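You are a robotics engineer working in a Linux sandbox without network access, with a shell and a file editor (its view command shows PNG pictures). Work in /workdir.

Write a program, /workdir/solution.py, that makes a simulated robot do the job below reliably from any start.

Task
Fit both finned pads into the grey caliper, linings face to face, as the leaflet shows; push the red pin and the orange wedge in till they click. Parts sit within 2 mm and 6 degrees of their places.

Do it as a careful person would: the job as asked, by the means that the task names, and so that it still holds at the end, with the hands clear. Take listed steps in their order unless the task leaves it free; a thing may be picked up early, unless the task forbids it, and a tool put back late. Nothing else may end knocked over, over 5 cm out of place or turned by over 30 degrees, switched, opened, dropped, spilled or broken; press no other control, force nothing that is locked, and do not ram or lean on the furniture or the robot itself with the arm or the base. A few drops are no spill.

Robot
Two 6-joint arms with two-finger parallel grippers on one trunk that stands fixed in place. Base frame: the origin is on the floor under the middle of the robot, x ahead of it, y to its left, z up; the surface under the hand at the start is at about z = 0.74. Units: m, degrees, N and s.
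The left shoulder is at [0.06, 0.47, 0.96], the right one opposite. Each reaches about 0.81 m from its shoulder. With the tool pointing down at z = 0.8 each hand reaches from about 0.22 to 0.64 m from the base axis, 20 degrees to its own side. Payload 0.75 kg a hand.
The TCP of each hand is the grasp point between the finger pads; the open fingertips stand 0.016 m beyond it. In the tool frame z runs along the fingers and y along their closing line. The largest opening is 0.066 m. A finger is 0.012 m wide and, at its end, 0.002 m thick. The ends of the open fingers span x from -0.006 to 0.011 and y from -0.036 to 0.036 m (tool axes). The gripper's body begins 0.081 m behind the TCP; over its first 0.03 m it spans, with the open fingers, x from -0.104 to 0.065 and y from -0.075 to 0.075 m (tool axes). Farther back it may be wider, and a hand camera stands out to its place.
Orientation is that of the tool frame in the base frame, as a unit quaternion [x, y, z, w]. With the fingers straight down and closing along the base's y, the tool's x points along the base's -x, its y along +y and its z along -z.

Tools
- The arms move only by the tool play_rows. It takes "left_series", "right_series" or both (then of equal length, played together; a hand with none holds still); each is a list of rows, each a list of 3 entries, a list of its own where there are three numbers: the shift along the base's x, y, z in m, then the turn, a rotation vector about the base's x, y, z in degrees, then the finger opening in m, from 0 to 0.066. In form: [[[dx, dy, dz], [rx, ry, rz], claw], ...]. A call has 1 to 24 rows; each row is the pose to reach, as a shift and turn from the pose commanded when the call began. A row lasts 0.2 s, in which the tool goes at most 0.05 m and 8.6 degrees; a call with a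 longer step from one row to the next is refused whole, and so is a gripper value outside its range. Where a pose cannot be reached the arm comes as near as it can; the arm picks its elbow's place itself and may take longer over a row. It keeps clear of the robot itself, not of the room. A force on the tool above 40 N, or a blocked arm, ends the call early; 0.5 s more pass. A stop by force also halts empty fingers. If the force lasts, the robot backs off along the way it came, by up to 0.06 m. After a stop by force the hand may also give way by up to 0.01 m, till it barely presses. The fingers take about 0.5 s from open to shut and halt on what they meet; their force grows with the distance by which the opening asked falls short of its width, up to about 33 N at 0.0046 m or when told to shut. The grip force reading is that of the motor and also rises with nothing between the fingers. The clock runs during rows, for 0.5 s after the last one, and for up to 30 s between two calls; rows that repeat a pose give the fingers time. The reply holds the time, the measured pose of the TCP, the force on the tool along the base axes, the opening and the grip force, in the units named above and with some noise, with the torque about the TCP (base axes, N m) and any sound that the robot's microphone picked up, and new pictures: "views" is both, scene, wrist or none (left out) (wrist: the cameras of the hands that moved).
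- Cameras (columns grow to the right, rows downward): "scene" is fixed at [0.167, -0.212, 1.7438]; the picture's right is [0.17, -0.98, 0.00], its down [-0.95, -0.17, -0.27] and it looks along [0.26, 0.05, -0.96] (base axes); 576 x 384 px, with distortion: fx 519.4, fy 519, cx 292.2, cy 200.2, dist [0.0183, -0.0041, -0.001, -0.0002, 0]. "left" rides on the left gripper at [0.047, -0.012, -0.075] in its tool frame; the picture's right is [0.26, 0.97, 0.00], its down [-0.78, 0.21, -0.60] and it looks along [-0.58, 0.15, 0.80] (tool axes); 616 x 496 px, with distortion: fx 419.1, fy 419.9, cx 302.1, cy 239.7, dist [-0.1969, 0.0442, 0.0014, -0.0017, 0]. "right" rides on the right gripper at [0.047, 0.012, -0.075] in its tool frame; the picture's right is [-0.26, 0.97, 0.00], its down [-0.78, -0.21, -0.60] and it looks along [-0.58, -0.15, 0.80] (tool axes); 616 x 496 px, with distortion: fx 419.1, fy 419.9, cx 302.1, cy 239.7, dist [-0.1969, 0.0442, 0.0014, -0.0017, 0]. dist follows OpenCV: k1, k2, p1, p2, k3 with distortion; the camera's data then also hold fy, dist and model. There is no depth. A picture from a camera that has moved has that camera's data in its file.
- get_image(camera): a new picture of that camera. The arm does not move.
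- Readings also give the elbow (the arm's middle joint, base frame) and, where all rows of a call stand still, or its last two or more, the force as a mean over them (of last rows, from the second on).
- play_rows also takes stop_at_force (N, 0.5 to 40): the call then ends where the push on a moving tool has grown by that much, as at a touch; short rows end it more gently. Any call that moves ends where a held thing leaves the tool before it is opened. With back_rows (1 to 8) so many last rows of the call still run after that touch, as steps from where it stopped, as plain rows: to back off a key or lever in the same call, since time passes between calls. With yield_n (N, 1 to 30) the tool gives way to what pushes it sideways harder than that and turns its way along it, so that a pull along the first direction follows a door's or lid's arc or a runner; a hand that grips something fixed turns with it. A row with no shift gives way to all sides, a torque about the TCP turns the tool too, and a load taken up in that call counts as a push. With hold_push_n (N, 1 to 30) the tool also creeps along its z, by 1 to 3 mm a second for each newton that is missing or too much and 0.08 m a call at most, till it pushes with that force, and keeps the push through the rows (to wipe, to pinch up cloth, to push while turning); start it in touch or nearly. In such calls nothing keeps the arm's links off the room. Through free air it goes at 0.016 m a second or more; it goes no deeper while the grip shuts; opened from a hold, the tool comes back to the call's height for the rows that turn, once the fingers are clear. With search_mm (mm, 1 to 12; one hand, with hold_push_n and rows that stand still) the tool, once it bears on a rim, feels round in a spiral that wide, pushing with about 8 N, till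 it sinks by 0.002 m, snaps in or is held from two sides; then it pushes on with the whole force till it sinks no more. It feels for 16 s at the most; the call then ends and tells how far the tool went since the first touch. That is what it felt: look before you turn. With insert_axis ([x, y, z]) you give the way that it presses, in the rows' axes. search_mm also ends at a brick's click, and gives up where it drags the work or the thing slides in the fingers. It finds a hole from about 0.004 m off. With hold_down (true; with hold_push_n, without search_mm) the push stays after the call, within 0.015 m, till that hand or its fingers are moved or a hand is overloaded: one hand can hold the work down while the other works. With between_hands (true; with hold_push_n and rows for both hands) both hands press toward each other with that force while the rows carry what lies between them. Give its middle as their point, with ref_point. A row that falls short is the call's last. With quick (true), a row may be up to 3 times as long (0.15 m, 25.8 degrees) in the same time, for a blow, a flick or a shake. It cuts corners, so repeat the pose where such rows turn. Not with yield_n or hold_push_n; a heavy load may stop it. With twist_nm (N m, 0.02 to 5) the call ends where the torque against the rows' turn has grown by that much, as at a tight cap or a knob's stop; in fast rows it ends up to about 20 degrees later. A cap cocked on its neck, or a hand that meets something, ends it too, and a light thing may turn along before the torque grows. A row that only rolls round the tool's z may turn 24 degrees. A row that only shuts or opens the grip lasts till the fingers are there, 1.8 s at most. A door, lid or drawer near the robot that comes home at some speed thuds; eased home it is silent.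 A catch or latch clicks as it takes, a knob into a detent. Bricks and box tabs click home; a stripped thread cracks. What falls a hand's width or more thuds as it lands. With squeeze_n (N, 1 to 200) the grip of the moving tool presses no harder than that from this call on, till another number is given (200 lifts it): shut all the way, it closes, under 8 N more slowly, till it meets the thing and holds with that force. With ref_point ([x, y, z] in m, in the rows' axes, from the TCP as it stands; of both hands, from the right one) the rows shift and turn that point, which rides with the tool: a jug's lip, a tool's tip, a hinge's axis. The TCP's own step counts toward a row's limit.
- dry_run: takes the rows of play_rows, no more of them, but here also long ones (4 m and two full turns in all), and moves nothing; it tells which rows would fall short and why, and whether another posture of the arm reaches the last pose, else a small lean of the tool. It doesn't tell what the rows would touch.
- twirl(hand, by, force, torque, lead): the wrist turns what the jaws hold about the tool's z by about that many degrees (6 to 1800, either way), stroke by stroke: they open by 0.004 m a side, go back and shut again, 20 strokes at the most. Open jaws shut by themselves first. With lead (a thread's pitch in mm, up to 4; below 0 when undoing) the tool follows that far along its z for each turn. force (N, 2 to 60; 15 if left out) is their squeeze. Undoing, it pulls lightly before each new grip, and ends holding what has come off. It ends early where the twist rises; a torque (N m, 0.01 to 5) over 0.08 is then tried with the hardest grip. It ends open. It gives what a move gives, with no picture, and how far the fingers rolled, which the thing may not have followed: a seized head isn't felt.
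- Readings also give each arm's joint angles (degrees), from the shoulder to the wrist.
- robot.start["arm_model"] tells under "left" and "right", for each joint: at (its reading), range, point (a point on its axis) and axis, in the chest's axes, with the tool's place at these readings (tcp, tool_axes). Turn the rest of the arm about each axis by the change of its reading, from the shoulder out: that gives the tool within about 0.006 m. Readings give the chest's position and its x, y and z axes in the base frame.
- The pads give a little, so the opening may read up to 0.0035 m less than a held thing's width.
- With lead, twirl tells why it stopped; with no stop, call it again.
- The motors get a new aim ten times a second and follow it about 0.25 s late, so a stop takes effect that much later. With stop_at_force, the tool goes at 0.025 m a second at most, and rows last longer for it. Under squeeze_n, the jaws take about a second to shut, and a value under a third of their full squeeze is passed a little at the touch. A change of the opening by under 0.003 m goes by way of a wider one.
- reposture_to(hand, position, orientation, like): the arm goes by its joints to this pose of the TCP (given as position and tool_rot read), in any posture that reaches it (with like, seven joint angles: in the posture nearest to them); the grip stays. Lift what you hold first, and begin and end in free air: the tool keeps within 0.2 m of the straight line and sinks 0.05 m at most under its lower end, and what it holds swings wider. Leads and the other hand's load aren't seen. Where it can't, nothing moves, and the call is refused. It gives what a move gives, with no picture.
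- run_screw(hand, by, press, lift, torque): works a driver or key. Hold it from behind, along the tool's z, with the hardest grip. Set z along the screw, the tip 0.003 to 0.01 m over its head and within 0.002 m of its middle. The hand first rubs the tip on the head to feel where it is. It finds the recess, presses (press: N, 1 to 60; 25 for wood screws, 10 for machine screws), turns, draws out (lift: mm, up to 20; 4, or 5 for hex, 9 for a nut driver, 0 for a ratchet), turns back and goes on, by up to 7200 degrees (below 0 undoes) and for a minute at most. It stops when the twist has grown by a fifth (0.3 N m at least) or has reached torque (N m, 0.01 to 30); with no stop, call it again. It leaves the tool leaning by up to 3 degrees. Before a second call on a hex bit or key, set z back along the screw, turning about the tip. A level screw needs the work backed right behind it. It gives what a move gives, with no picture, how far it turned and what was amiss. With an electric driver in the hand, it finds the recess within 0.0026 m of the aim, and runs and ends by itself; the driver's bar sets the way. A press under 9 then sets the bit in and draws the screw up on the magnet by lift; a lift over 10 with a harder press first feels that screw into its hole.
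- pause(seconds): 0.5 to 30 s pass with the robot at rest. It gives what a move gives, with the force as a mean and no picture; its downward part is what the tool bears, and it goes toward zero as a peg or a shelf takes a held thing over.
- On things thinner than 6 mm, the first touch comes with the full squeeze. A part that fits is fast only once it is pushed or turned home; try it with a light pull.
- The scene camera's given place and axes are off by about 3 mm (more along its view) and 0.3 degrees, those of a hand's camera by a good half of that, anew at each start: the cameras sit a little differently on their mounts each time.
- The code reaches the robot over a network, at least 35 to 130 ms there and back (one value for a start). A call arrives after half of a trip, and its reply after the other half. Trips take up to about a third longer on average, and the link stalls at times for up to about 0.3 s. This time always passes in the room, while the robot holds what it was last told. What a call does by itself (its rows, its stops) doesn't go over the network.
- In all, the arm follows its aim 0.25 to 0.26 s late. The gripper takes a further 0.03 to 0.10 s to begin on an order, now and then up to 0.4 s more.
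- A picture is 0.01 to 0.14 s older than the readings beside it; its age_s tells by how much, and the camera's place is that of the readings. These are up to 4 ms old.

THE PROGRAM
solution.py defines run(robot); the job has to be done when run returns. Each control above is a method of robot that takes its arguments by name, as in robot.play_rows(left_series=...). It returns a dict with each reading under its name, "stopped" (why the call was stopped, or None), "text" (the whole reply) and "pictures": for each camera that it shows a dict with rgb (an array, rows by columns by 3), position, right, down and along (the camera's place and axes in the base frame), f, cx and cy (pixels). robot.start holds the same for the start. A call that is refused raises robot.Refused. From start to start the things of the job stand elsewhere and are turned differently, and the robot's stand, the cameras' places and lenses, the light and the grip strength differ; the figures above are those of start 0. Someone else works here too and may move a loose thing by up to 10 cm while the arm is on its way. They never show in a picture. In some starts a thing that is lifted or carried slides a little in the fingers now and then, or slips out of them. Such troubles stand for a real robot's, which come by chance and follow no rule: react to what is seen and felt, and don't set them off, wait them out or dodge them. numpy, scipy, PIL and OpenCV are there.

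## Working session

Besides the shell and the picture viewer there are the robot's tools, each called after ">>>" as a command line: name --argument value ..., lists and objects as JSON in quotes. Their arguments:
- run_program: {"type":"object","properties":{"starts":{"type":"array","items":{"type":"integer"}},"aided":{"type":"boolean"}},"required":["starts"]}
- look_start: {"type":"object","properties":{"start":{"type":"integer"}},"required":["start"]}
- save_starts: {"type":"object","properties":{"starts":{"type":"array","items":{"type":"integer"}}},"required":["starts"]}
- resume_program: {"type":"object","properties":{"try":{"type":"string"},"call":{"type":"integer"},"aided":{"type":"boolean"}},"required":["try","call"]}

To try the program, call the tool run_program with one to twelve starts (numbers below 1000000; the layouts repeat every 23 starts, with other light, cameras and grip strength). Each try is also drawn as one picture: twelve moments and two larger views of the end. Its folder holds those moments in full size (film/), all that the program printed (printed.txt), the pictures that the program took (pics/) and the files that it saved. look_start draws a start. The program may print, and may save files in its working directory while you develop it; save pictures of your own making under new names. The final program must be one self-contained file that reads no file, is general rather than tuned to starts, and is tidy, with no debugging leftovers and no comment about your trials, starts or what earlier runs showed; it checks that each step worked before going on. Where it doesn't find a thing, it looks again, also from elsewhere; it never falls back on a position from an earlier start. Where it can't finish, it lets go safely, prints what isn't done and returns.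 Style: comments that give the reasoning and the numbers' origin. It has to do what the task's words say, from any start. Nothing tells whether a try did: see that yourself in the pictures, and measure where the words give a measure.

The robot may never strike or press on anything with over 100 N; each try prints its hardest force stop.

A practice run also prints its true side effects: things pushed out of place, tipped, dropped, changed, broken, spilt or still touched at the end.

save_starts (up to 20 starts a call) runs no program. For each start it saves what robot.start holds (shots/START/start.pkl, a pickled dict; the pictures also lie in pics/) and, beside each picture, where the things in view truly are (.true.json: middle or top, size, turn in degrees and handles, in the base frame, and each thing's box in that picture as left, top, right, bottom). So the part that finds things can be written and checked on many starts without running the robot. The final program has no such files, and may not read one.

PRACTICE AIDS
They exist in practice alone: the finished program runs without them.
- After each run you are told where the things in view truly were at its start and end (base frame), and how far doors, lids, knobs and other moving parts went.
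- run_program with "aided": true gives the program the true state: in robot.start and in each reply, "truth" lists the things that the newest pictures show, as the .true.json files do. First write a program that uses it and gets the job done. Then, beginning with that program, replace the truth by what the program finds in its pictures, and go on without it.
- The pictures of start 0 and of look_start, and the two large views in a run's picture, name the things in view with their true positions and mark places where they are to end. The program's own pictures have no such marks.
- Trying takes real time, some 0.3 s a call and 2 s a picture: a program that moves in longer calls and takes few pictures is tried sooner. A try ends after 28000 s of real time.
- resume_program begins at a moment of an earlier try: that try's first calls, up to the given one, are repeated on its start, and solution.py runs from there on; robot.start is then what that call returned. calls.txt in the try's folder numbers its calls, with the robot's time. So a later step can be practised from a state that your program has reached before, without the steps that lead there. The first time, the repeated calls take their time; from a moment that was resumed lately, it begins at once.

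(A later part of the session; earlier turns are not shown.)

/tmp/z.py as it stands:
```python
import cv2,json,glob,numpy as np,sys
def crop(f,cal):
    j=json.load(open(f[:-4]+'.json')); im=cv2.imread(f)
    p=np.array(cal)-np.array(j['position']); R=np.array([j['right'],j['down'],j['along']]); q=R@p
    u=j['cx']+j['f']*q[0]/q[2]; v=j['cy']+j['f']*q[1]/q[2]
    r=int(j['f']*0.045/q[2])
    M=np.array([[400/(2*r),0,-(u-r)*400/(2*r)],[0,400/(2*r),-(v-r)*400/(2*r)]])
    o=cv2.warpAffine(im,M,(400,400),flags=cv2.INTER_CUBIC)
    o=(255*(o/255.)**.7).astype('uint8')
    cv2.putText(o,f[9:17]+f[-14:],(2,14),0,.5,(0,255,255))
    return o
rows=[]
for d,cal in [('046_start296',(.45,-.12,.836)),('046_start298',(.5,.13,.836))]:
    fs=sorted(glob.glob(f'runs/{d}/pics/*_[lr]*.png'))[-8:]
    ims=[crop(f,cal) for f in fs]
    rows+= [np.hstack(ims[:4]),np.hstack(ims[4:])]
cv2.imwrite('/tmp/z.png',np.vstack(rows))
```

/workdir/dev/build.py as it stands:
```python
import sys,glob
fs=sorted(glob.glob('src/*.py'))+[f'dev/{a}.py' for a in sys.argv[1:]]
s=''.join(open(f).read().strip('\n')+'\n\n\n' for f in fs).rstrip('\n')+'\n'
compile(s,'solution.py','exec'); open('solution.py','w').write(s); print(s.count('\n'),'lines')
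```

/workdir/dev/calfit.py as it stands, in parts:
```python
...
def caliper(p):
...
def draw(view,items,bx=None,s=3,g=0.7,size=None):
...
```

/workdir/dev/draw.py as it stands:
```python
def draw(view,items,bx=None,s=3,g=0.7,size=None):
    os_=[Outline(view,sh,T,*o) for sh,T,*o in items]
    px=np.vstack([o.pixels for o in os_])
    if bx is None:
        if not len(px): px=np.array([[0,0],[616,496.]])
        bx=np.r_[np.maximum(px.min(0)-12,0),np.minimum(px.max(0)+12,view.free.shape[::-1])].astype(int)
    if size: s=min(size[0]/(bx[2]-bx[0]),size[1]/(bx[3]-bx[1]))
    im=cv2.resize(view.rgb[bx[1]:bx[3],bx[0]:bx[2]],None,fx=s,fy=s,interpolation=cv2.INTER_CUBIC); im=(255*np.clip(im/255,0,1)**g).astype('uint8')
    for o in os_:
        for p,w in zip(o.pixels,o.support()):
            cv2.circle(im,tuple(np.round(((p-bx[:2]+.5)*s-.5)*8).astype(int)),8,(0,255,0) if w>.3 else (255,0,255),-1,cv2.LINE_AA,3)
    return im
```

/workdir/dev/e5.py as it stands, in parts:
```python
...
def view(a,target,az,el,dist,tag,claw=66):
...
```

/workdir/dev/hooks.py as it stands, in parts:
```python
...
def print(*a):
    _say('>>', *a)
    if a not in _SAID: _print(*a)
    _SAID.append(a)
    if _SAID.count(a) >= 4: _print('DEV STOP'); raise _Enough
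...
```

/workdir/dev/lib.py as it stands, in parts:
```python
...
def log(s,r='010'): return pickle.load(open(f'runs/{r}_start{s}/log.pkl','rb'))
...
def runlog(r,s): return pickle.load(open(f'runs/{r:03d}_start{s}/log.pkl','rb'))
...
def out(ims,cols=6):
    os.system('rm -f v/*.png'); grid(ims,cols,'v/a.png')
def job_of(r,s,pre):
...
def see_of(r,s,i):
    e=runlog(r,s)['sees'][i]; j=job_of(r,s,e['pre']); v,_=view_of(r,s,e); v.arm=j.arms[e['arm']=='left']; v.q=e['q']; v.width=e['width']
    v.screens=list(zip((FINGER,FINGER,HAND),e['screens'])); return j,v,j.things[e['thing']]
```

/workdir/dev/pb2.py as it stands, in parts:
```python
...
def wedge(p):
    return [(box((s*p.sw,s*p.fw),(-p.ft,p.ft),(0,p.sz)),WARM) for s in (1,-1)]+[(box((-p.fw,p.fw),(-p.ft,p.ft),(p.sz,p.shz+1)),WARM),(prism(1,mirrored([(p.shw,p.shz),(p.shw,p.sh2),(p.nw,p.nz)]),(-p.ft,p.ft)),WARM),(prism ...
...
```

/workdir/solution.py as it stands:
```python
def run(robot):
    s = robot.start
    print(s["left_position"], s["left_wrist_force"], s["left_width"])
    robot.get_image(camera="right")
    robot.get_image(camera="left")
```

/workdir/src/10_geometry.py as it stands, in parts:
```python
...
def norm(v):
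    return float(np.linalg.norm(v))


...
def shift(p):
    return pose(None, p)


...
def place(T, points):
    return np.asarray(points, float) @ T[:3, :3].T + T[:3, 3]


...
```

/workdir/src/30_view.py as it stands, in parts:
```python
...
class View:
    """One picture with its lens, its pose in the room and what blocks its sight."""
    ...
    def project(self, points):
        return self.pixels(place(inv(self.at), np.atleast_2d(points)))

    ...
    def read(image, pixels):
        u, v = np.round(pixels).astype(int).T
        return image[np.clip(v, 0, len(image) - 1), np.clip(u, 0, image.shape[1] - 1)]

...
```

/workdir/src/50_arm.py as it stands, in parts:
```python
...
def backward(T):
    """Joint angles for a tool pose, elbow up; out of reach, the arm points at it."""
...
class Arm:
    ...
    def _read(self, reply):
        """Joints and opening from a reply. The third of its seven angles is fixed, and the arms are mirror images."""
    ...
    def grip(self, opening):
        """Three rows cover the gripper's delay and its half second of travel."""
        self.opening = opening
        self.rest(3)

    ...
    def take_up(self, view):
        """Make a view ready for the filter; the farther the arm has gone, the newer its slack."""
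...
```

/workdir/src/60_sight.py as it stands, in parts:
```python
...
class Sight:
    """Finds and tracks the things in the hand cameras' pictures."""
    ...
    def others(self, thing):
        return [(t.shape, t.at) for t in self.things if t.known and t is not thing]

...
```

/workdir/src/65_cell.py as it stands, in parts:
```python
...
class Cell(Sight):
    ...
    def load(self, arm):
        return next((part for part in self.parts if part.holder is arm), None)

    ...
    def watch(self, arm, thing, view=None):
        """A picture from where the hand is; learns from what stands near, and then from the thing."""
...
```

>>> resume_program --try "046_start298" --call 314

```text
start 298: the program ran to its end; ended at 725 s after 2 calls; force stops 0; side effects: bp wedge is still touched; picture: runs/048_start298/film.png
truly, at the start (base frame, m): finned pad middle [0.364, 0.289, 0.743], turned -8.0 degrees; finned pad middle [0.521, 0.193, 0.743], turned -46.0 degrees; pad pin middle [0.362, -0.026, 0.766], turned 12.0 degrees; transport wedge middle [0.432, -0.033, 0.779], turned -92.0 degrees; chain box middle [0.375, -0.18, 0.754], turned -2.0 degrees; pin board middle [0.397, -0.031, 0.754], turned -92.0 degrees; pad board middle [0.45, 0.265, 0.752], turned -90.0 degrees; cleat box middle [0.36, -0.26, 0.753], turned 3.0 degrees; address label middle [0.54, -0.24, 0.815], turned -90.0 degrees; sealant bottle middle [0.335, -0.335, 0.777], turned -90.0 degrees; label feeder middle [0.566, -0.24, 0.777], turned -90.0 degrees; bar end stopper middle [0.4, 0.492, 0.768], turned -90.0 degrees; rim tape roll middle [0.42, -0.335, 0.753], turned -90.0 degrees; brake leaflet middle [0.723, 0.108, 0.873], turned -89.0 degrees; lock collar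 middle [0.4, 0.553, 0.772], turned 2.0 degrees
truly, at the end (base frame, m): finned pad middle [0.5, 0.123, 0.834], turned -90.0 degrees; finned pad middle [0.5, 0.137, 0.834], turned 90.0 degrees; pad pin middle [0.5, 0.123, 0.837], turned 0.0 degrees; transport wedge middle [0.496, 0.125, 0.881], turned -89.0 degrees; pad board middle [0.45, 0.265, 0.752], turned -90.0 degrees; pin board middle [0.398, -0.032, 0.754], turned -92.0 degrees; brake leaflet middle [0.723, 0.108, 0.873], turned -89.0 degrees; chain box middle [0.375, -0.18, 0.754], turned -2.0 degrees; address label middle [0.54, -0.24, 0.815], turned -90.0 degrees; label feeder middle [0.566, -0.24, 0.777], turned -90.0 degrees; cleat box middle [0.36, -0.26, 0.753], turned 3.0 degrees; bar end stopper middle [0.4, 0.492, 0.768], turned -90.0 degrees
truly, parts that move: shipping carton left bottom flap turns from 90 (shut) to 0 (open) degrees: 0 at the start, 0 to 0 on the way, 0 at the end; shipping carton front bottom flap turns from 90 (shut) to 0 (open) degrees: 0 at the start, 0 to 0 on the way, 0 at the end; shipping carton left wall turns from 90 (shut) to 0 (open) degrees: 2 at the start, 2 to 2 on the way, 2 at the end
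[0.4935, 0.1327, 0.9046] [1.8, -1.1, -0.4] 0.027
```

```bash
cd /workdir && python3 dev/build.py && ls runs/048_start298/pics | tail; cat > /tmp/z3.py <<'E'
exec(open('/tmp/z.py').read().split('rows=[]')[0].replace('0.045','0.04'))
fs=['runs/046_start298/pics/%s.png'%n for n in ('313_right','324_right','334_right','342_left','343_right','347_right')]+sorted(glob.glob('runs/048_start298/pics/*_[lr]*.png'))[-2:]
ims=[crop(f,(.5,.13,.865)) for f in fs]
cv2.imwrite('/tmp/z.png',np.vstack([np.hstack(ims[i:i+4]) for i in range(0,len(ims),4)]))
for f in fs: print(f, json.load(open(f[:-4]+'.json'))['position'])
E
python3 /tmp/z3.py; sed -n '/^WEDGE/,/^$/p;/^PAD /,/^$/p' src/20_parts*
```

```text
2023 lines
357_right.json
357_right.png
358_left.json
358_left.png
runs/046_start298/pics/313_right.png [0.3395, 0.0355, 0.9352]
runs/046_start298/pics/324_right.png [0.3392, 0.0351, 0.9359]
runs/046_start298/pics/334_right.png [0.3393, 0.0346, 0.9364]
runs/046_start298/pics/342_left.png [0.5026, 0.1391, 1.0043]
runs/046_start298/pics/343_right.png [0.3393, 0.0345, 0.9371]
runs/046_start298/pics/347_right.png [0.3399, 0.0344, 0.9376]
runs/048_start298/pics/357_right.png [0.3401, 0.0341, 0.9386]
runs/048_start298/pics/358_left.png [0.5047, 0.1407, 0.9937]
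PAD = Shape([(prism(1, mirrored([(16, 0), (18, 3), (18, 13.9), (14.1, 17.2)]), (-0.75, 0.75)), WARM),
             (box((-9, 9), (-0.75, 0.75), (17.2, 27.65)), WARM),
             (np.vstack([box((-14.1, 14.1), (0.75,), (0.1, 15.2)), box((-13.2, 13.2), (3.2,), (1.9, 14.6))]), GREY),
             (prism(1, circle(0, 21.6, 2.06, 12), (-0.85, 0.85)), PLAIN),
             (box((-14, 14), (-1.4, 0.85), (27.65, 39)), DARK)]
            + [(box((x - 1, x + 1), (-7.8, -1.4), (27.65, 39)), DARK) for x in np.linspace(-13, 13, 7)], 1.0)

WEDGE = Shape([(box((-12, -1.9), (-1.35, 1.35), (0, 20.5)), WARM),
               (box((1.9, 12), (-1.35, 1.35), (0, 20.5)), WARM),
               (box((-12, 12), (-1.35, 1.35), (20.5, 23)), WARM),
               (prism(1, mirrored([(18, 22.3), (18, 26), (13.1, 38.3)]), (-1.35, 1.35)), WARM),
               (prism(1, rounded(13.6, 8.05, 4.1) + [0, 46.35], (-2.5, 2.5)), WARM)], 1.0)
```

View /tmp/z.png

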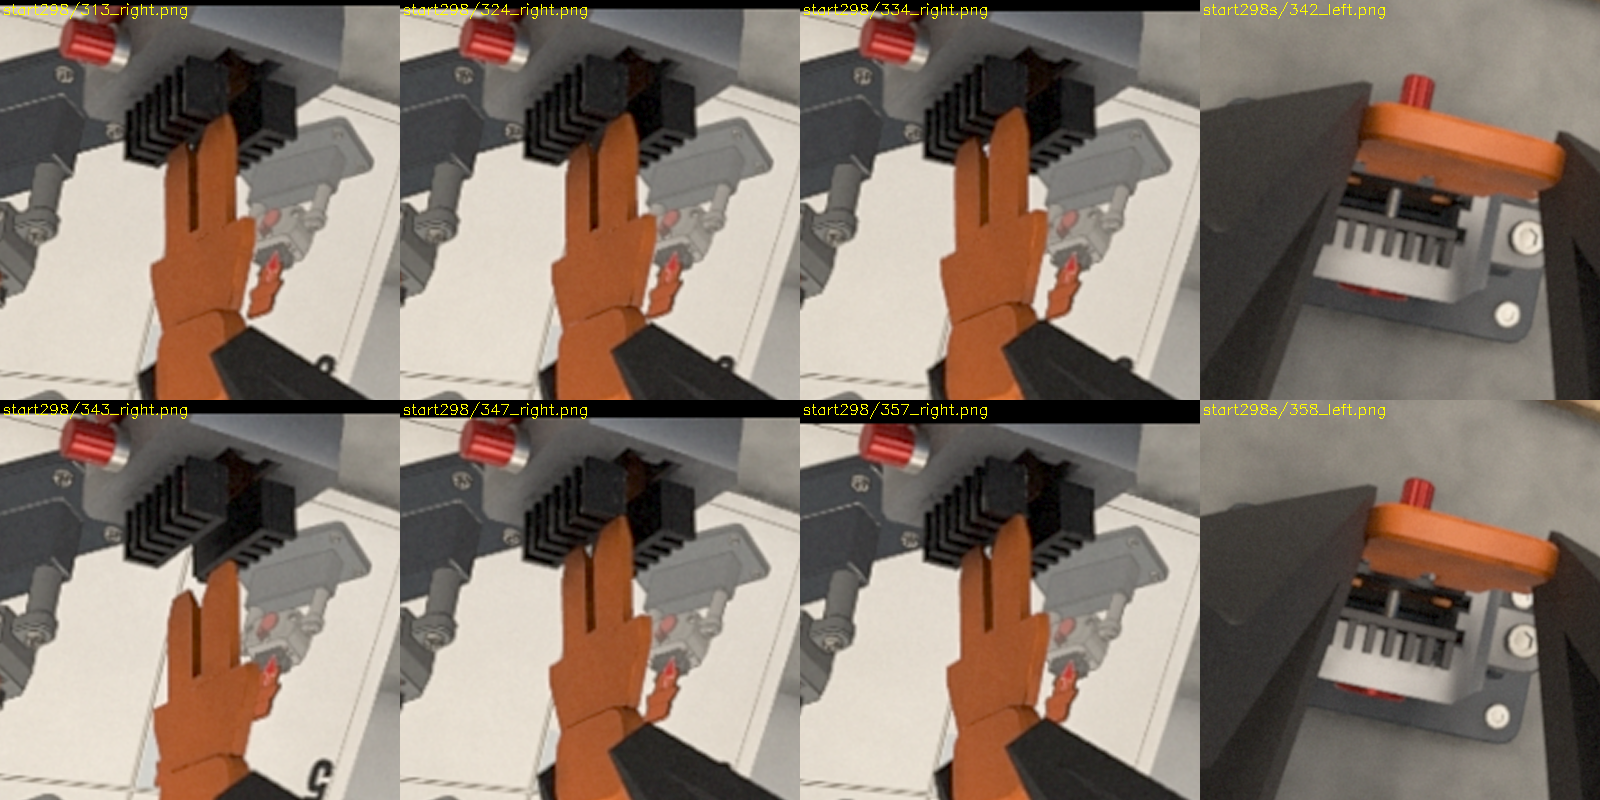

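```bash
cd /workdir; cat dev/lib.py | head -90; sed -n '/def look_at/,$p' src/65_cell* src/68_search* | sed -n 1,75p; sed -n '/^class Arm/,/def follow/p' src/50_arm* | grep -n -A8 -E "def (tool|angles|nearest|_read|read)"
```

```text
import os; os.environ['OMP_NUM_THREADS']=os.environ['OPENBLAS_NUM_THREADS']='1'
import sys,pickle,glob,time,json; sys.path.insert(0,'.')
for f in sorted(glob.glob('src/*.py')): exec(compile(open(f).read(),f,'exec'))
from plot import grid,panel
View.rgb = property(lambda s: s.smooth)
exec(open('dev/draw.py').read())
np.set_printoptions(precision=2,suppress=True,linewidth=190)
STARTS=[1,2,3,4,5,6,9,10,11,12,16,18]
def log(s,r='010'): return pickle.load(open(f'runs/{r}_start{s}/log.pkl','rb'))
_s=open('dev/ref2.py').read(); exec(_s[_s.index('def refine2'):_s.index('STARTS=')])
SHAPES=[CALIPER,LEAFLET,PIN_BOARD,PAD_BOARD,PAD,PAD,PIN,WEDGE]
@functools.lru_cache(4)
def runlog(r,s): return pickle.load(open(f'runs/{r:03d}_start{s}/log.pkl','rb'))
def view_of(r,s,e):
    p=dict(runlog(r,s)['log'][e['n']][2]['pictures'][e['arm']]); p['rgb']=cv2.imdecode(p['rgb'],1)
    v=View(p); v.at=e['cam']; v.block(finger_solids(e['width']),e['tool'],4); v.n=e['n']
    return v,[(SHAPES[i],T) for i,T in enumerate(e['all']) if T is not None and i!=e['thing']]
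def out(ims,cols=6):
    os.system('rm -f v/*.png'); grid(ims,cols,'v/a.png')
def job_of(r,s,pre):
    class R: start=runlog(r,s)['log'][0][2]
    j=Job(R); hs=[None,j.caliper,*j.arms]; j.belief.doubt=pre['doubt'].copy()
    for u,v in zip(j.belief.unknowns,pre['values']): u.value=v
    for t,(k,h,g) in zip(j.things,pre['things']):
        t.known,t.holder=k,hs[h]
        if g: t.grip=Grip.__new__(Grip); vars(t.grip).update(g)
    for a,d in zip(j.arms,pre['arms']): vars(a).update(d)
    return j
def see_of(r,s,i):
    e=runlog(r,s)['sees'][i]; j=job_of(r,s,e['pre']); v,_=view_of(r,s,e); v.arm=j.arms[e['arm']=='left']; v.q=e['q']; v.width=e['width']
    v.screens=list(zip((FINGER,FINGER,HAND),e['screens'])); return j,v,j.things[e['thing']]
    def look_at(self, thing, distance, arms, earlier=(), side=None, busy=()):
        """A picture that shows much of a thing: from that side, or from above but unlike earlier ones.

        The other hand is about to work at the busy poses."""
        point, spots, options = thing.middle, place(thing.at, thing.shape.points[::10]), []
        faces = unit(1 / (thing.shape.high - thing.shape.low))  # how large it looks along its three axes
        tilts = [np.eye(3)] + [turn(tilt * rz(way) @ X) for tilt in (18, 36, 52, 66, 78) for way in range(0, 360, 20)]
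        for arm, tilt, roll, back in itertools.product(arms, tilts, range(0, 360, 30), (0, 35, 75) if busy else (0,)):
            # The point is to lie 12 degrees above the picture's middle, clear of the fingers.
            camera = pose(tilt @ rz(roll) @ rx(180), point) @ pose(rx(-12), -(distance + back) * Z)
            q = arm.solve(camera @ inv(arm.mount))
            if q is not None:
                edge_on = 6 * max(0.5 - np.abs(tilt[:, 2] @ thing.at[:3, :3]) @ faces, 0)
                aside = angle(tilt[:, 2], Z) / 40 + edge_on if side is None else (angle(tilt[:, 2], side) / 20) ** 2
                alike = sum(max(0, 45 - angle(tilt[:, 2], view.at[:3, 3] - point)) / 15
                            + max(0, 90 - norm(q - view.q)) / 45 for view in earlier)
                options.append((arm.strain(q) / 2 + aside + norm(q - arm.q) / 200 + alike + back / 35, arm, q))

        def hindrance(arm, q):
            hand = arm.other.bodies if busy else []
            if not all(hands_clear(arm.tool(q), T) for T in busy):
                return np.inf
            if self.room(arm.tool(q), WIDE, self.obstacles() + hand, 25) < 25:
                return np.inf
            eye, screens = arm.camera(q)[:3, 3], [self.bench, *self.others(thing), *hand]
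            hidden = [shape.hides(place(inv(at), spots), place(inv(at), eye)) for shape, at in screens]
            return 6 * np.any(hidden, 0).mean()

        best, _ = cheapest(options, hindrance)
        if not best:
            raise Trouble(f"no hand gets a view of the {thing.name}")
        return self.look(*best)

    def see_fixtures(self, view, near):
        """Learn from the caliper and the boards near a point; a board that should show and doesn't is lost."""
        for fixture, reach in ((self.caliper, 170), (self.pin_board, 110), (self.pad_board, 110)):
            outline = Outline(view, fixture.shape, fixture.at, self.others(fixture))
            if fixture.known and norm(fixture.middle - near) < reach and outline.weight.sum() > 0.35 * outline.hidden:
                if fixture is self.caliper:
                    self.see(view, fixture)
                else:
                    fixture.loosen((0.5, 0.5, 0), (0, 0, 0.3))
                    fixture.lost = not self.see(view, fixture)

    def watch(self, arm, thing, view=None):
        """A picture from where the hand is; learns from what stands near, and then from the thing."""
        view = view or arm.take_up(arm.picture())
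        self.see_fixtures(view, thing.middle)
        fit = self.see(view, thing)
        if not fit and thing.holder in self.arms:  # it may have slid or swung far in the fingers
            thing.loosen((3, 0.5, 3), (10, 3, 3), thing.grip.point)
            fit = self.see(view, thing, [thing.holder.at @ inv(thing.grip.tool)])
        return fit
# ---------------------------------------------------------------- finding things


class Search(Cell):
    """Looks over the bench for the caliper, the boards and the loose parts."""

    def __init__(self, robot):
        super().__init__(robot)
        self.rounds = 0
        self.empty = []  # spots at which a close look showed nothing

    def overviews(self, arm):
        """Postures that show the bench's whole depth on an arm's side from 360 mm, each round others."""
        x, dy, slant = [(420, 0, 14), (450, -40, 24), (385, 35, 6)][self.rounds % 3]
        for y in np.add((290, 170, 50) if arm.side > 0 else (-230, -130, -30), dy):
            across = rx(-arm.side * max(230 - arm.side * y, 0) / 13)  # spares the elbow its full stretch
            camera = pose(across @ ry(-slant) @ rz(90) @ rx(180), [x, y, BENCH]) @ shift(-360 * Z)
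            yield arm.nearest(camera @ inv(arm.mount))

    def survey(self):
        """Look over the bench with both hands and find all that isn't fitted yet."""
        far, near = [], []
26:    def _read(self, reply):
27-        """Joints and opening from a reply. The third of its seven angles is fixed, and the arms are mirror images."""
28-        q = np.array(reply[self.name + "_joint angles"])[[0, 1, 3, 4, 5, 6]]
29-        q *= [-self.side, 1, 1, -self.side, 1, -self.side]
30-        read = pose(Rotation.from_quat(reply[self.name + "_tool_rot"]).as_matrix(),
31-                    1000 * np.array(reply[self.name + "_position"]) - self.shoulder)
32-        # Angles and pose are both rounded; together they tell more than either.
33-        rows = np.vstack([jacobian(q), 1.5 * np.eye(6)])
34-        self.q = q + np.linalg.lstsq(rows, np.r_[gap(read, forward(q)), np.zeros(6)], rcond=None)[0]
--
44:    def tool(self, q):
45-        return self.base.value @ forward(q + self.zeros.value) @ self.slack.value
46-
47-    @property
48-    def at(self):
49-        return self.tool(self.q)
50-
51-    @property
52-    def bodies(self):
--
55:    def angles(self, T):
56-        """The readings at which the tool truly is at T."""
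57-        return backward(inv(self.base.value) @ T @ inv(self.slack.value)) - self.zeros.value
58-
59:    def nearest(self, T):
60-        return np.clip(self.angles(T), JOINTS_LOW, JOINTS_HIGH)
61-
62-    def solve(self, T):
63-        q = self.angles(T)
64-        return q if allowed(q) else None
65-
66-    def strain(self, q):
67-        """How awkward a posture is: near a straight elbow or wrist, the end of a joint or an earlier failure."""
```

```bash
cd /workdir && cat > dev/w298.py <<'E'
from lib import *
L=runlog(47,298); j=job_of(47,298,L['sees'][152]['pre']); j0=Job(type('R',(),dict(start=L['log'][0][2])))
seat=j.seats[3]; part=j.wedge; ims=[]
def mk(name,run='046'):
    f=f'runs/{run}_start298/pics/{name}'; p=json.load(open(f+'.json')); p['rgb']=cv2.imread(f+'.png')[:,:,::-1].copy()
    k=int('left' in name); arm=j.arms[k]; v=View(p)
    T=v.at@inv(j0.arms[k].mount); q=backward(shift(-arm.shoulder)@T); arm.q=q
    v.arm,v.q,v.width=arm,q,27 if k else WIDE; v.screens=arm.other.bodies
    return arm.take_up(v)
_see=Sight.see
def see(self,view,thing,*a):
    f=_see(self,view,thing,*a); T=inv(self.caliper.at)@part.at
    print('  ',view.arm.name[0],thing.name,'%.2f n%d'%(f.score,f.count) if f else 'NOT SEEN','nose',(place(T,seat.nose)-seat.point).round(1),'tail',(place(T,seat.tail)-seat.point-seat.tail).round(1))
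    return f
Sight.see=see
def loosen(mm): part.loosen((mm, mm / 4, mm), (3 * mm, mm, mm), part.grip.point)
def show(v):
    px=v.project(place(j.caliper.at,np.array([[0,0,115.]])))[0]; bx=np.r_[np.maximum(px-110,0),np.minimum(px+110,[616,496])].astype(int)
    ims.append(draw(v,[(t.shape,t.at,j.others(t)) for t in (part,j.caliper)],bx,size=(400,400),g=.6))
for a in j.arms: a.last_seen=a.q
for n,mm in [('296_left',1),('298_left',1.5),('300_right',0),('304_left',.4),('305_right',0),('320_left',2),('321_right',0),('330_left',2),('331_right',0),('342_left',2),('343_right',0)]:
    print(n); loosen(mm); v=mk(n); j.watch(v.arm,part,v)
    if n!='296_left': show(v)
out(ims[:4]+ims[-4:],4)
E
python3 dev/w298.py
```

```text
296_left
   l pin board 0.62 n146 nose [ -67.8 -162.5  -35.4] tail [ -67.8 -163.8  -35.4]
   l wedge 0.59 n44 nose [ -68.1 -162.4  -36.1] tail [ -67.7 -159.9  -36.1]
298_left
   l caliper 0.59 n353 nose [ 0.   4.3 57.9] tail [ 0.1  3.6 57.9]
   l wedge 0.53 n47 nose [-0.6  3.  53.2] tail [ 0.1  3.5 53.2]
300_right
   r wedge 0.42 n246 nose [ 3.   5.2 58.9] tail [ 2.8  1.2 58.8]
304_left
   l caliper 0.55 n275 nose [-1.7 -2.7 44.4] tail [-1.5 -1.4 44.4]
   l wedge 0.44 n105 nose [-1.8  2.2 44.8] tail [-2.  -2.3 44.6]
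305_right
   r wedge 0.34 n278 nose [-0.8  0.9 43.8] tail [-2.6 -1.7 43.7]
320_left
   l caliper 0.52 n262 nose [-1.5  0.7 42.1] tail [-3.2 -1.5 42. ]
   l wedge 0.46 n107 nose [-1.9  3.2 44.6] tail [-3.1 -2.6 44.3]
321_right
   r wedge 0.43 n246 nose [ 0.4  0.9 42.3] tail [-3.2 -1.5 42.1]
330_left
   l caliper 0.54 n253 nose [-0.  -1.8 42.2] tail [-3.9 -3.9 42. ]
   l wedge 0.55 n68 nose [  0.1 -16.6  43.2] tail [-3.7 -5.6 41.9]
331_right
   r wedge NOT SEEN nose [  0.1 -16.6  43.2] tail [-3.7 -5.6 41.9]
   r wedge 0.47 n245 nose [-2.4 -3.2 42.3] tail [-3.8 -3.9 42.3]
342_left
   l caliper 0.54 n242 nose [-1.9 -2.5 43.5] tail [-3.4 -2.3 43.5]
   l wedge 0.64 n67 nose [-1.6 -5.5 46.3] tail [-3.4  0.5 46. ]
343_right
   r wedge 0.38 n237 nose [-5.8 -4.1 44.8] tail [-2.  -1.1 44.6]
```

View /workdir/v/a.png

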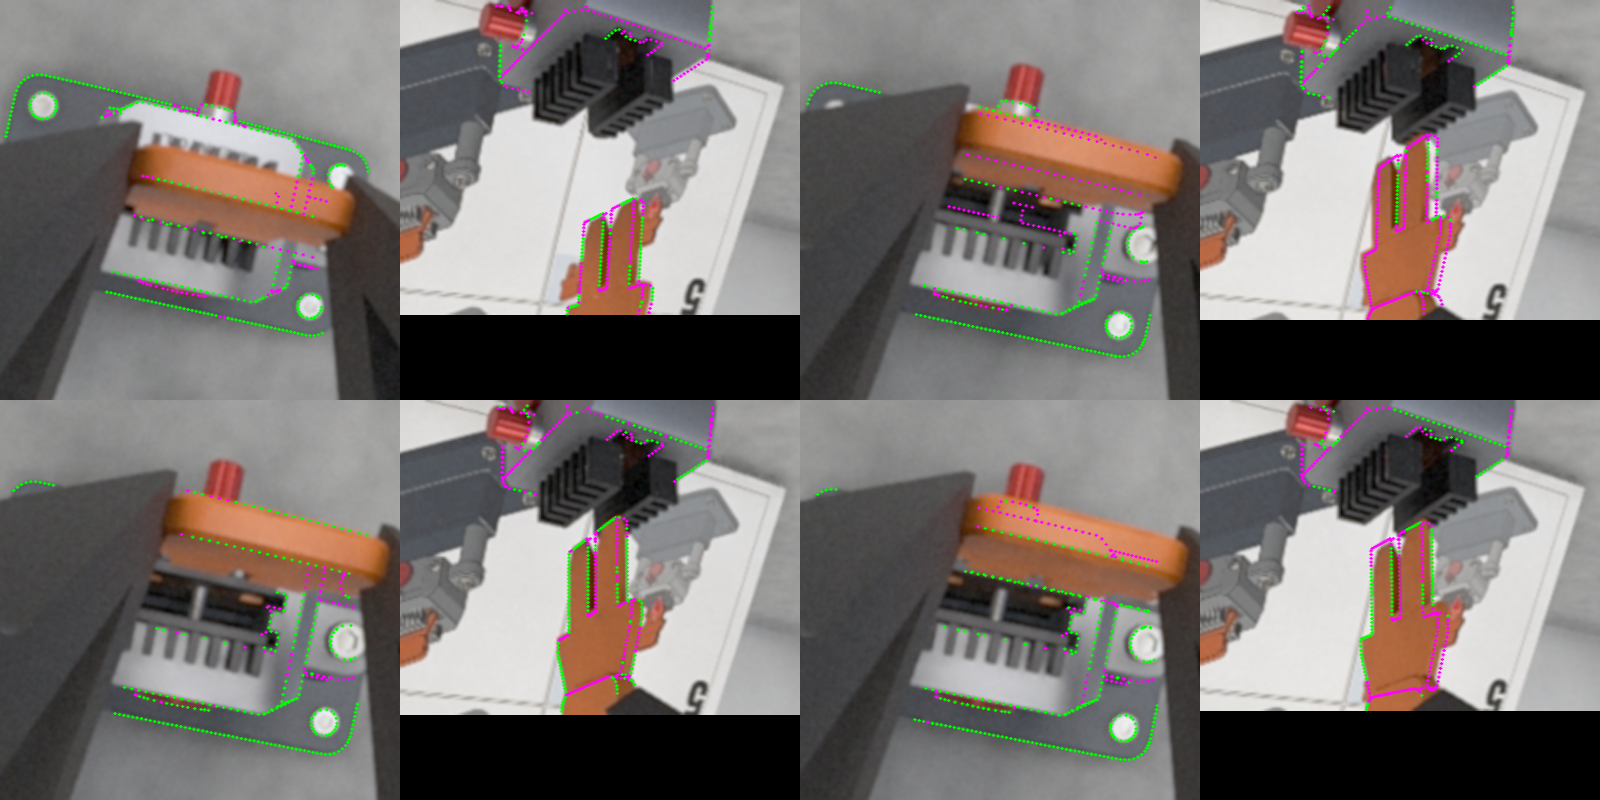

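```bash
cd /workdir; cat > dev/obs.py <<'E'
import sys,glob,re,numpy as np
num=lambda s:np.array(re.findall(r'-?\d+\.?\d*',s),float)
rows=[]
for r in sys.argv[1:]:
  for d in sorted(glob.glob(f'runs/{int(r):03d}_start*')):
    try: L=open(d+'/trace.txt').read().split('\n')
    except: continue
    c=None
    for l in L:
        if ' plan ' in l: lean=int(re.search(r'lean (\d+)',l)[1])
        if ' insert ' in l:
            c=dict(id=d[5:].replace('start',''),what=l.split()[-1],arm=l.split('insert ')[1][0],lean=lean,oc=0,op=0,x=0,own=[],n=[],obs=[],done=False); rows.append(c)
        elif c and re.search(r'measure|Trouble',l): c=None
        elif c and 'entered True' in l: c['done']=True; c=None
        elif c and 'entered False' in l: c['x']+=.5
        elif c and ' see #' in l and 'NOT' not in l:
            a,t=re.search(r'#\d+ (\w) (\w+)',l).groups()
            if t=='caliper': c['oc']+=a!=c['arm']
            elif t==c['what'] and 'board' not in l:
                v=num(l.split('[')[-1]); m=np.linalg.norm(v[3:])
                if a!=c['arm']: c['op']+=1; c['obs'].append(m)
                else: c['own'].append(m); c['n'].append(int(re.search(r' n(\d+)',l)[1]))
for what in ('pad','pin','wedge'):
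    R=[c for c in rows if c['what']==what and c['op']>1]
    for seen in (0,1):
        S=[c for c in R if (c['oc']>0)==seen]
        if S: print(what,'observer fits caliper' if seen else 'observer does not',len(S),'mean retries %.2f'%np.mean([c['x'] for c in S]),'share %.2f'%np.mean([c['x']>0 for c in S]))
    if what!='pin':
      for lean in sorted({c['lean']//8*8+2 for c in R}):
        S=[c for c in R if c['lean']//8*8+2==lean and len(c['own'])>2]
        if S: print('   lean',lean,len(S),'n %.0f'%np.median([np.median(c['n']) for c in S]),'own turn',np.round(np.percentile([c['own'][2] for c in S],[50,100]),1),'retries %.2f'%np.mean([c['x'] for c in S]))
E
python3 dev/obs.py 25 28 29 30 31 36 39 43 47
```

```text
pad observer fits caliper 102 mean retries 0.61 share 0.32
   lean 42 11 n 248 own turn [0.3 2. ] retries 0.09
   lean 50 22 n 264 own turn [0.3 3.1] retries 0.36
   lean 58 35 n 269 own turn [0.4 1.9] retries 0.76
   lean 66 25 n 274 own turn [0.4 0.7] retries 0.78
   lean 74 4 n 281 own turn [0.4 0.6] retries 0.50
   lean 82 4 n 266 own turn [0.5 0.6] retries 1.25
pin observer fits caliper 48 mean retries 0.02 share 0.02
wedge observer does not 33 mean retries 0.03 share 0.03
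wedge observer fits caliper 11 mean retries 0.00 share 0.00
   lean 26 6 n 68 own turn [0.6 1.3] retries 0.00
   lean 34 15 n 99 own turn [1.1 4.8] retries 0.07
   lean 42 12 n 108 own turn [0.8 1.1] retries 0.00
   lean 50 6 n 143 own turn [0.8 1.1] retries 0.00
   lean 58 1 n 160 own turn [0.8 0.8] retries 0.00
   lean 66 1 n 190 own turn [0.7 0.7] retries 0.00
   lean 74 2 n 190 own turn [0.6 0.6] retries 0.00
   lean 82 1 n 212 own turn [0.2 0.2] retries 0.00
```

```bash
cd /workdir && cat > dev/own.py <<'E'
from lib import *
import re, multiprocessing as mp
def one(d):
    r,s=map(int,re.findall(r'\d+',d)); tr=open(d+'/trace.txt').read().split('\n')
    a=[int(l[1:].split()[0]) for l in tr if ' insert ' in l and l.endswith('wedge')]
    if not a: return
    a=a[-1]; b=[int(l[1:].split()[0]) for l in tr if 'snap' in l and int(l[1:].split()[0])>a]
    if not b: return
    b=b[0]; L=runlog(r,s); ids=[i for i,e in enumerate(L['sees']) if a<e['n']<=b]
    lean=re.search(r'lean (\d+)',[l for l in tr if ' plan wedge' in l][-1])[1]
    js=[job_of(r,s,L['sees'][ids[0]]['pre']) for _ in range(2)]; post=None
    for i in ids:
        j,v,t=see_of(r,s,i); e=L['sees'][i]
        delta=0 if post is None else j.belief.doubt-post
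        j.see(v,t); post=j.belief.doubt
        js[0]=j; k=js[1]; k.belief.doubt=k.belief.doubt+delta
        for x,y in zip(k.arms,j.arms): x.q=y.q; x.width=y.width
        v.arm=k.arms[e['arm']=='left']
        if not e['held']: k.see(v,k.things[e['thing']])
    o=[]
    for j in js:
        arm=j.wedge.holder
        if arm not in j.arms: return
        arm._read(L['log'][b][2]); T=inv(j.caliper.at)@j.wedge.at; st=j.seats[3]
        o.append(place(T,np.array([0,0,20.]))-st.point-[0,0,20])
    print(d[5:],lean,o[0].round(1),o[1].round(1),flush=True); return o
ds=[d for r in (29,30,31,36,39,43,47) for d in sorted(glob.glob(f'runs/{r:03d}_start*')) if os.path.exists(d+'/log.pkl')]
with mp.Pool(3,maxtasksperchild=2) as p: R=np.array([o for o in p.map(one,ds,1) if o])
print(R.mean(0),R.std(0))
E
timeout 560 python3 dev/own.py
```

```text
029_start103 27 [ 0.   0.5 -0.2] [-0.6  0.  -0. ]
029_start105 37 [-0.1  0.6  0.2] [-0.3  0.8  0.4]
029_start108 42 [-0.3  0.6  0.1] [ 0.1  0.3 -0.1]
029_start111 50 [-0.6 -0.9  0.6] [ 0.1 -1.6  0.4]
029_start109 42 [-0.6  0.7  0.8] [0.1 0.2 0.5]
029_start113 36 [-1.8  1.3  0.7] [1.  1.1 0.3]
030_start131 42 [-0.3  0.7  0.7] [ 0.9 -0.1  0.2]
030_start137 34 [-0.4 -0.7  0.2] [ 0.6 -0.2 -0.3]
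030_start125 42 [-0.   0.7  0.9] [0.4 0.5 0.8]
030_start160 34 [-0.  -0.5 -0.1] [ 0.9  0.  -0.7]
031_start164 50 [-0.1  1.   0.2] [ 0.7  0.3 -0.1]
031_start176 82 [0.2 0.2 2.7] [0.3 0.  3.1]
031_start166 34 [0.3 0.5 0.2] [ 0.3 -0.3  0.4]
031_start179 50 [ 0.   0.1 -0. ] [0.1 0.2 0. ]
036_start188 34 [ 0.8 -0.8  0.1] [ 0.2 -0.3  0.3]
031_start182 66 [ 0.2  0.4 -0.3] [ 0.3  0.5 -0.1]
036_start190 74 [ 0.3 -0.1  0.1] [ 0.5 -0.   0.4]
039_start222 34 [ 1.1 -0.6 -0.1] [0.3 0.2 0.4]
036_start206 34 [ 1.3  0.8 -0.7] [ 0.4  0.1 -0.2]
036_start197 37 [-1.1  0.1  0.4] [-0.  -0.   0.4]
039_start224 50 [-0.1  0.8  0. ] [-0.   0.2 -0.1]
043_start236 58 [-0.   0.8  0.3] [0.2 0.7 0.3]
043_start240 42 [-0.2  1.   0.3] [ 0.7  0.4 -0.3]
043_start243 37 [0.8 0.5 0. ] [ 0.4 -0.   0.6]
043_start246 42 [ 0.2  0.4 -0.5] [ 0.8  0.1 -0.4]
043_start247 50 [ 0.  -0.2  0. ] [ 0.7 -0.8 -0.2]
043_start263 42 [-0.3  0.2  0.4] [ 0.2 -0.1  0.1]
043_start252 34 [ 0.4 -0.8  1.5] [ 1.6 -0.1  0.8]
043_start259 50 [ 0.   1.1 -0.2] [ 0.2  1.  -0.2]
047_start296 26 [ 0.7 -0.   0.7] [ 1.1 -0.3  0.5]
047_start298 34 [ 1.8  0.7 -0.8] [-0.  -0.3  0.2]
[[0.07 0.28 0.27]
 [0.39 0.08 0.23]] [[0.66 0.6  0.64]
 [0.43 0.51 0.63]]
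```

```bash
cd /workdir && cat > dev/stall.py <<'E'
import sys,glob,re,numpy as np
num=lambda s:np.array(re.findall(r'-?\d+\.?\d*',s),float)
rows=[]
for d in sorted(glob.glob('runs/0[2-4]*_start*')):
    if int(d[5:8])<25: continue
    try: L=open(d+'/trace.txt').read().split('\n')
    except: continue
    what=c=None
    for l in L:
        if ' insert ' in l: what=l.split()[-1]; c=None
        elif ' press ' in l: what=None; c=dict(id=d[5:],what='press '+l.split()[-1],s=[]); rows.append(c)
        elif re.search(r'measure|Trouble',l): what=c=None
        elif what and 'entered True' in l and not c: c=dict(id=d[5:],what=what,s=[]); rows.append(c)
        elif c and ' push ' in l:
            a=num(l.split('push')[1])[:4]; m=num(l.split('miss')[1])[:3]; w=np.array([0,1,0] if 'pin' in c['what'] else [0,0,-1])
            if a[:3]@w>0: c['s'].append((a[3],(a[:3]+m)@w))
for what in ('pad','pin','wedge','press pin','press wedge','press pad'):
    R=[c for c in rows if c['what']==what and c['s']]; o=[]
    for c in R:
        s=np.array(c['s']); went=np.r_[0,np.cumsum(s[:,1])]; k=np.flatnonzero(s[:,0]>5.5)
        if len(k): o.append((round(went[k[0]],1),c))
    o.sort(key=lambda x:x[0]); print(what,len(R),'travel before the first 6 N push:',[float(x[0]) for x in o][:12])
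    for w,c in o[:3]:
        if w<10: print('    ',c['id'],' '.join('%dN:%.1f'%x for x in c['s']))
E
python3 dev/stall.py
```

```text
pad 99 travel before the first 6 N push: []
pin 49 travel before the first 6 N push: [0.1, 0.2, 12.4, 17.0, 17.4, 17.5, 17.9, 18.0, 18.1, 18.1, 18.1, 18.2]
     028_start32 0N:0.0 3N:0.1 6N:0.3 9N:1.2 12N:26.3 10N:24.9
     043_start263 0N:0.0 3N:0.2 6N:0.3 9N:0.2 12N:2.8 12N:0.6 15N:1.8 15N:5.7 13N:23.7
wedge 46 travel before the first 6 N push: [17.0, 18.0, 25.0]
press pin 22 travel before the first 6 N push: [2.8, 4.3, 4.7, 4.9, 5.1, 5.1, 5.4, 5.4, 5.5, 5.8, 5.8, 6.0]
     043_start252 0N:1.1 3N:1.7 6N:2.0
     028_start2 0N:2.8 0N:0.8 3N:0.7 6N:3.0
     039_start222 0N:2.2 0N:1.9 0N:0.1 3N:0.5 6N:2.0 6N:3.1
press wedge 8 travel before the first 6 N push: []
press pad 3 travel before the first 6 N push: [7.0, 7.7, 8.4]
     028_start77 0N:2.6 0N:3.2 0N:1.3 3N:-0.1 6N:0.0 9N:0.2 12N:-0.1 15N:0.1 18N:-0.1
     036_start197 0N:3.1 0N:3.6 0N:0.5 3N:0.5 6N:0.0 9N:-0.1 12N:-0.1 15N:0.1 18N:0.4
     025_start73 0N:2.8 0N:4.8 0N:1.1 3N:-0.3 6N:0.2 9N:0.1 12N:0.0 15N:0.1 18N:0.1
```

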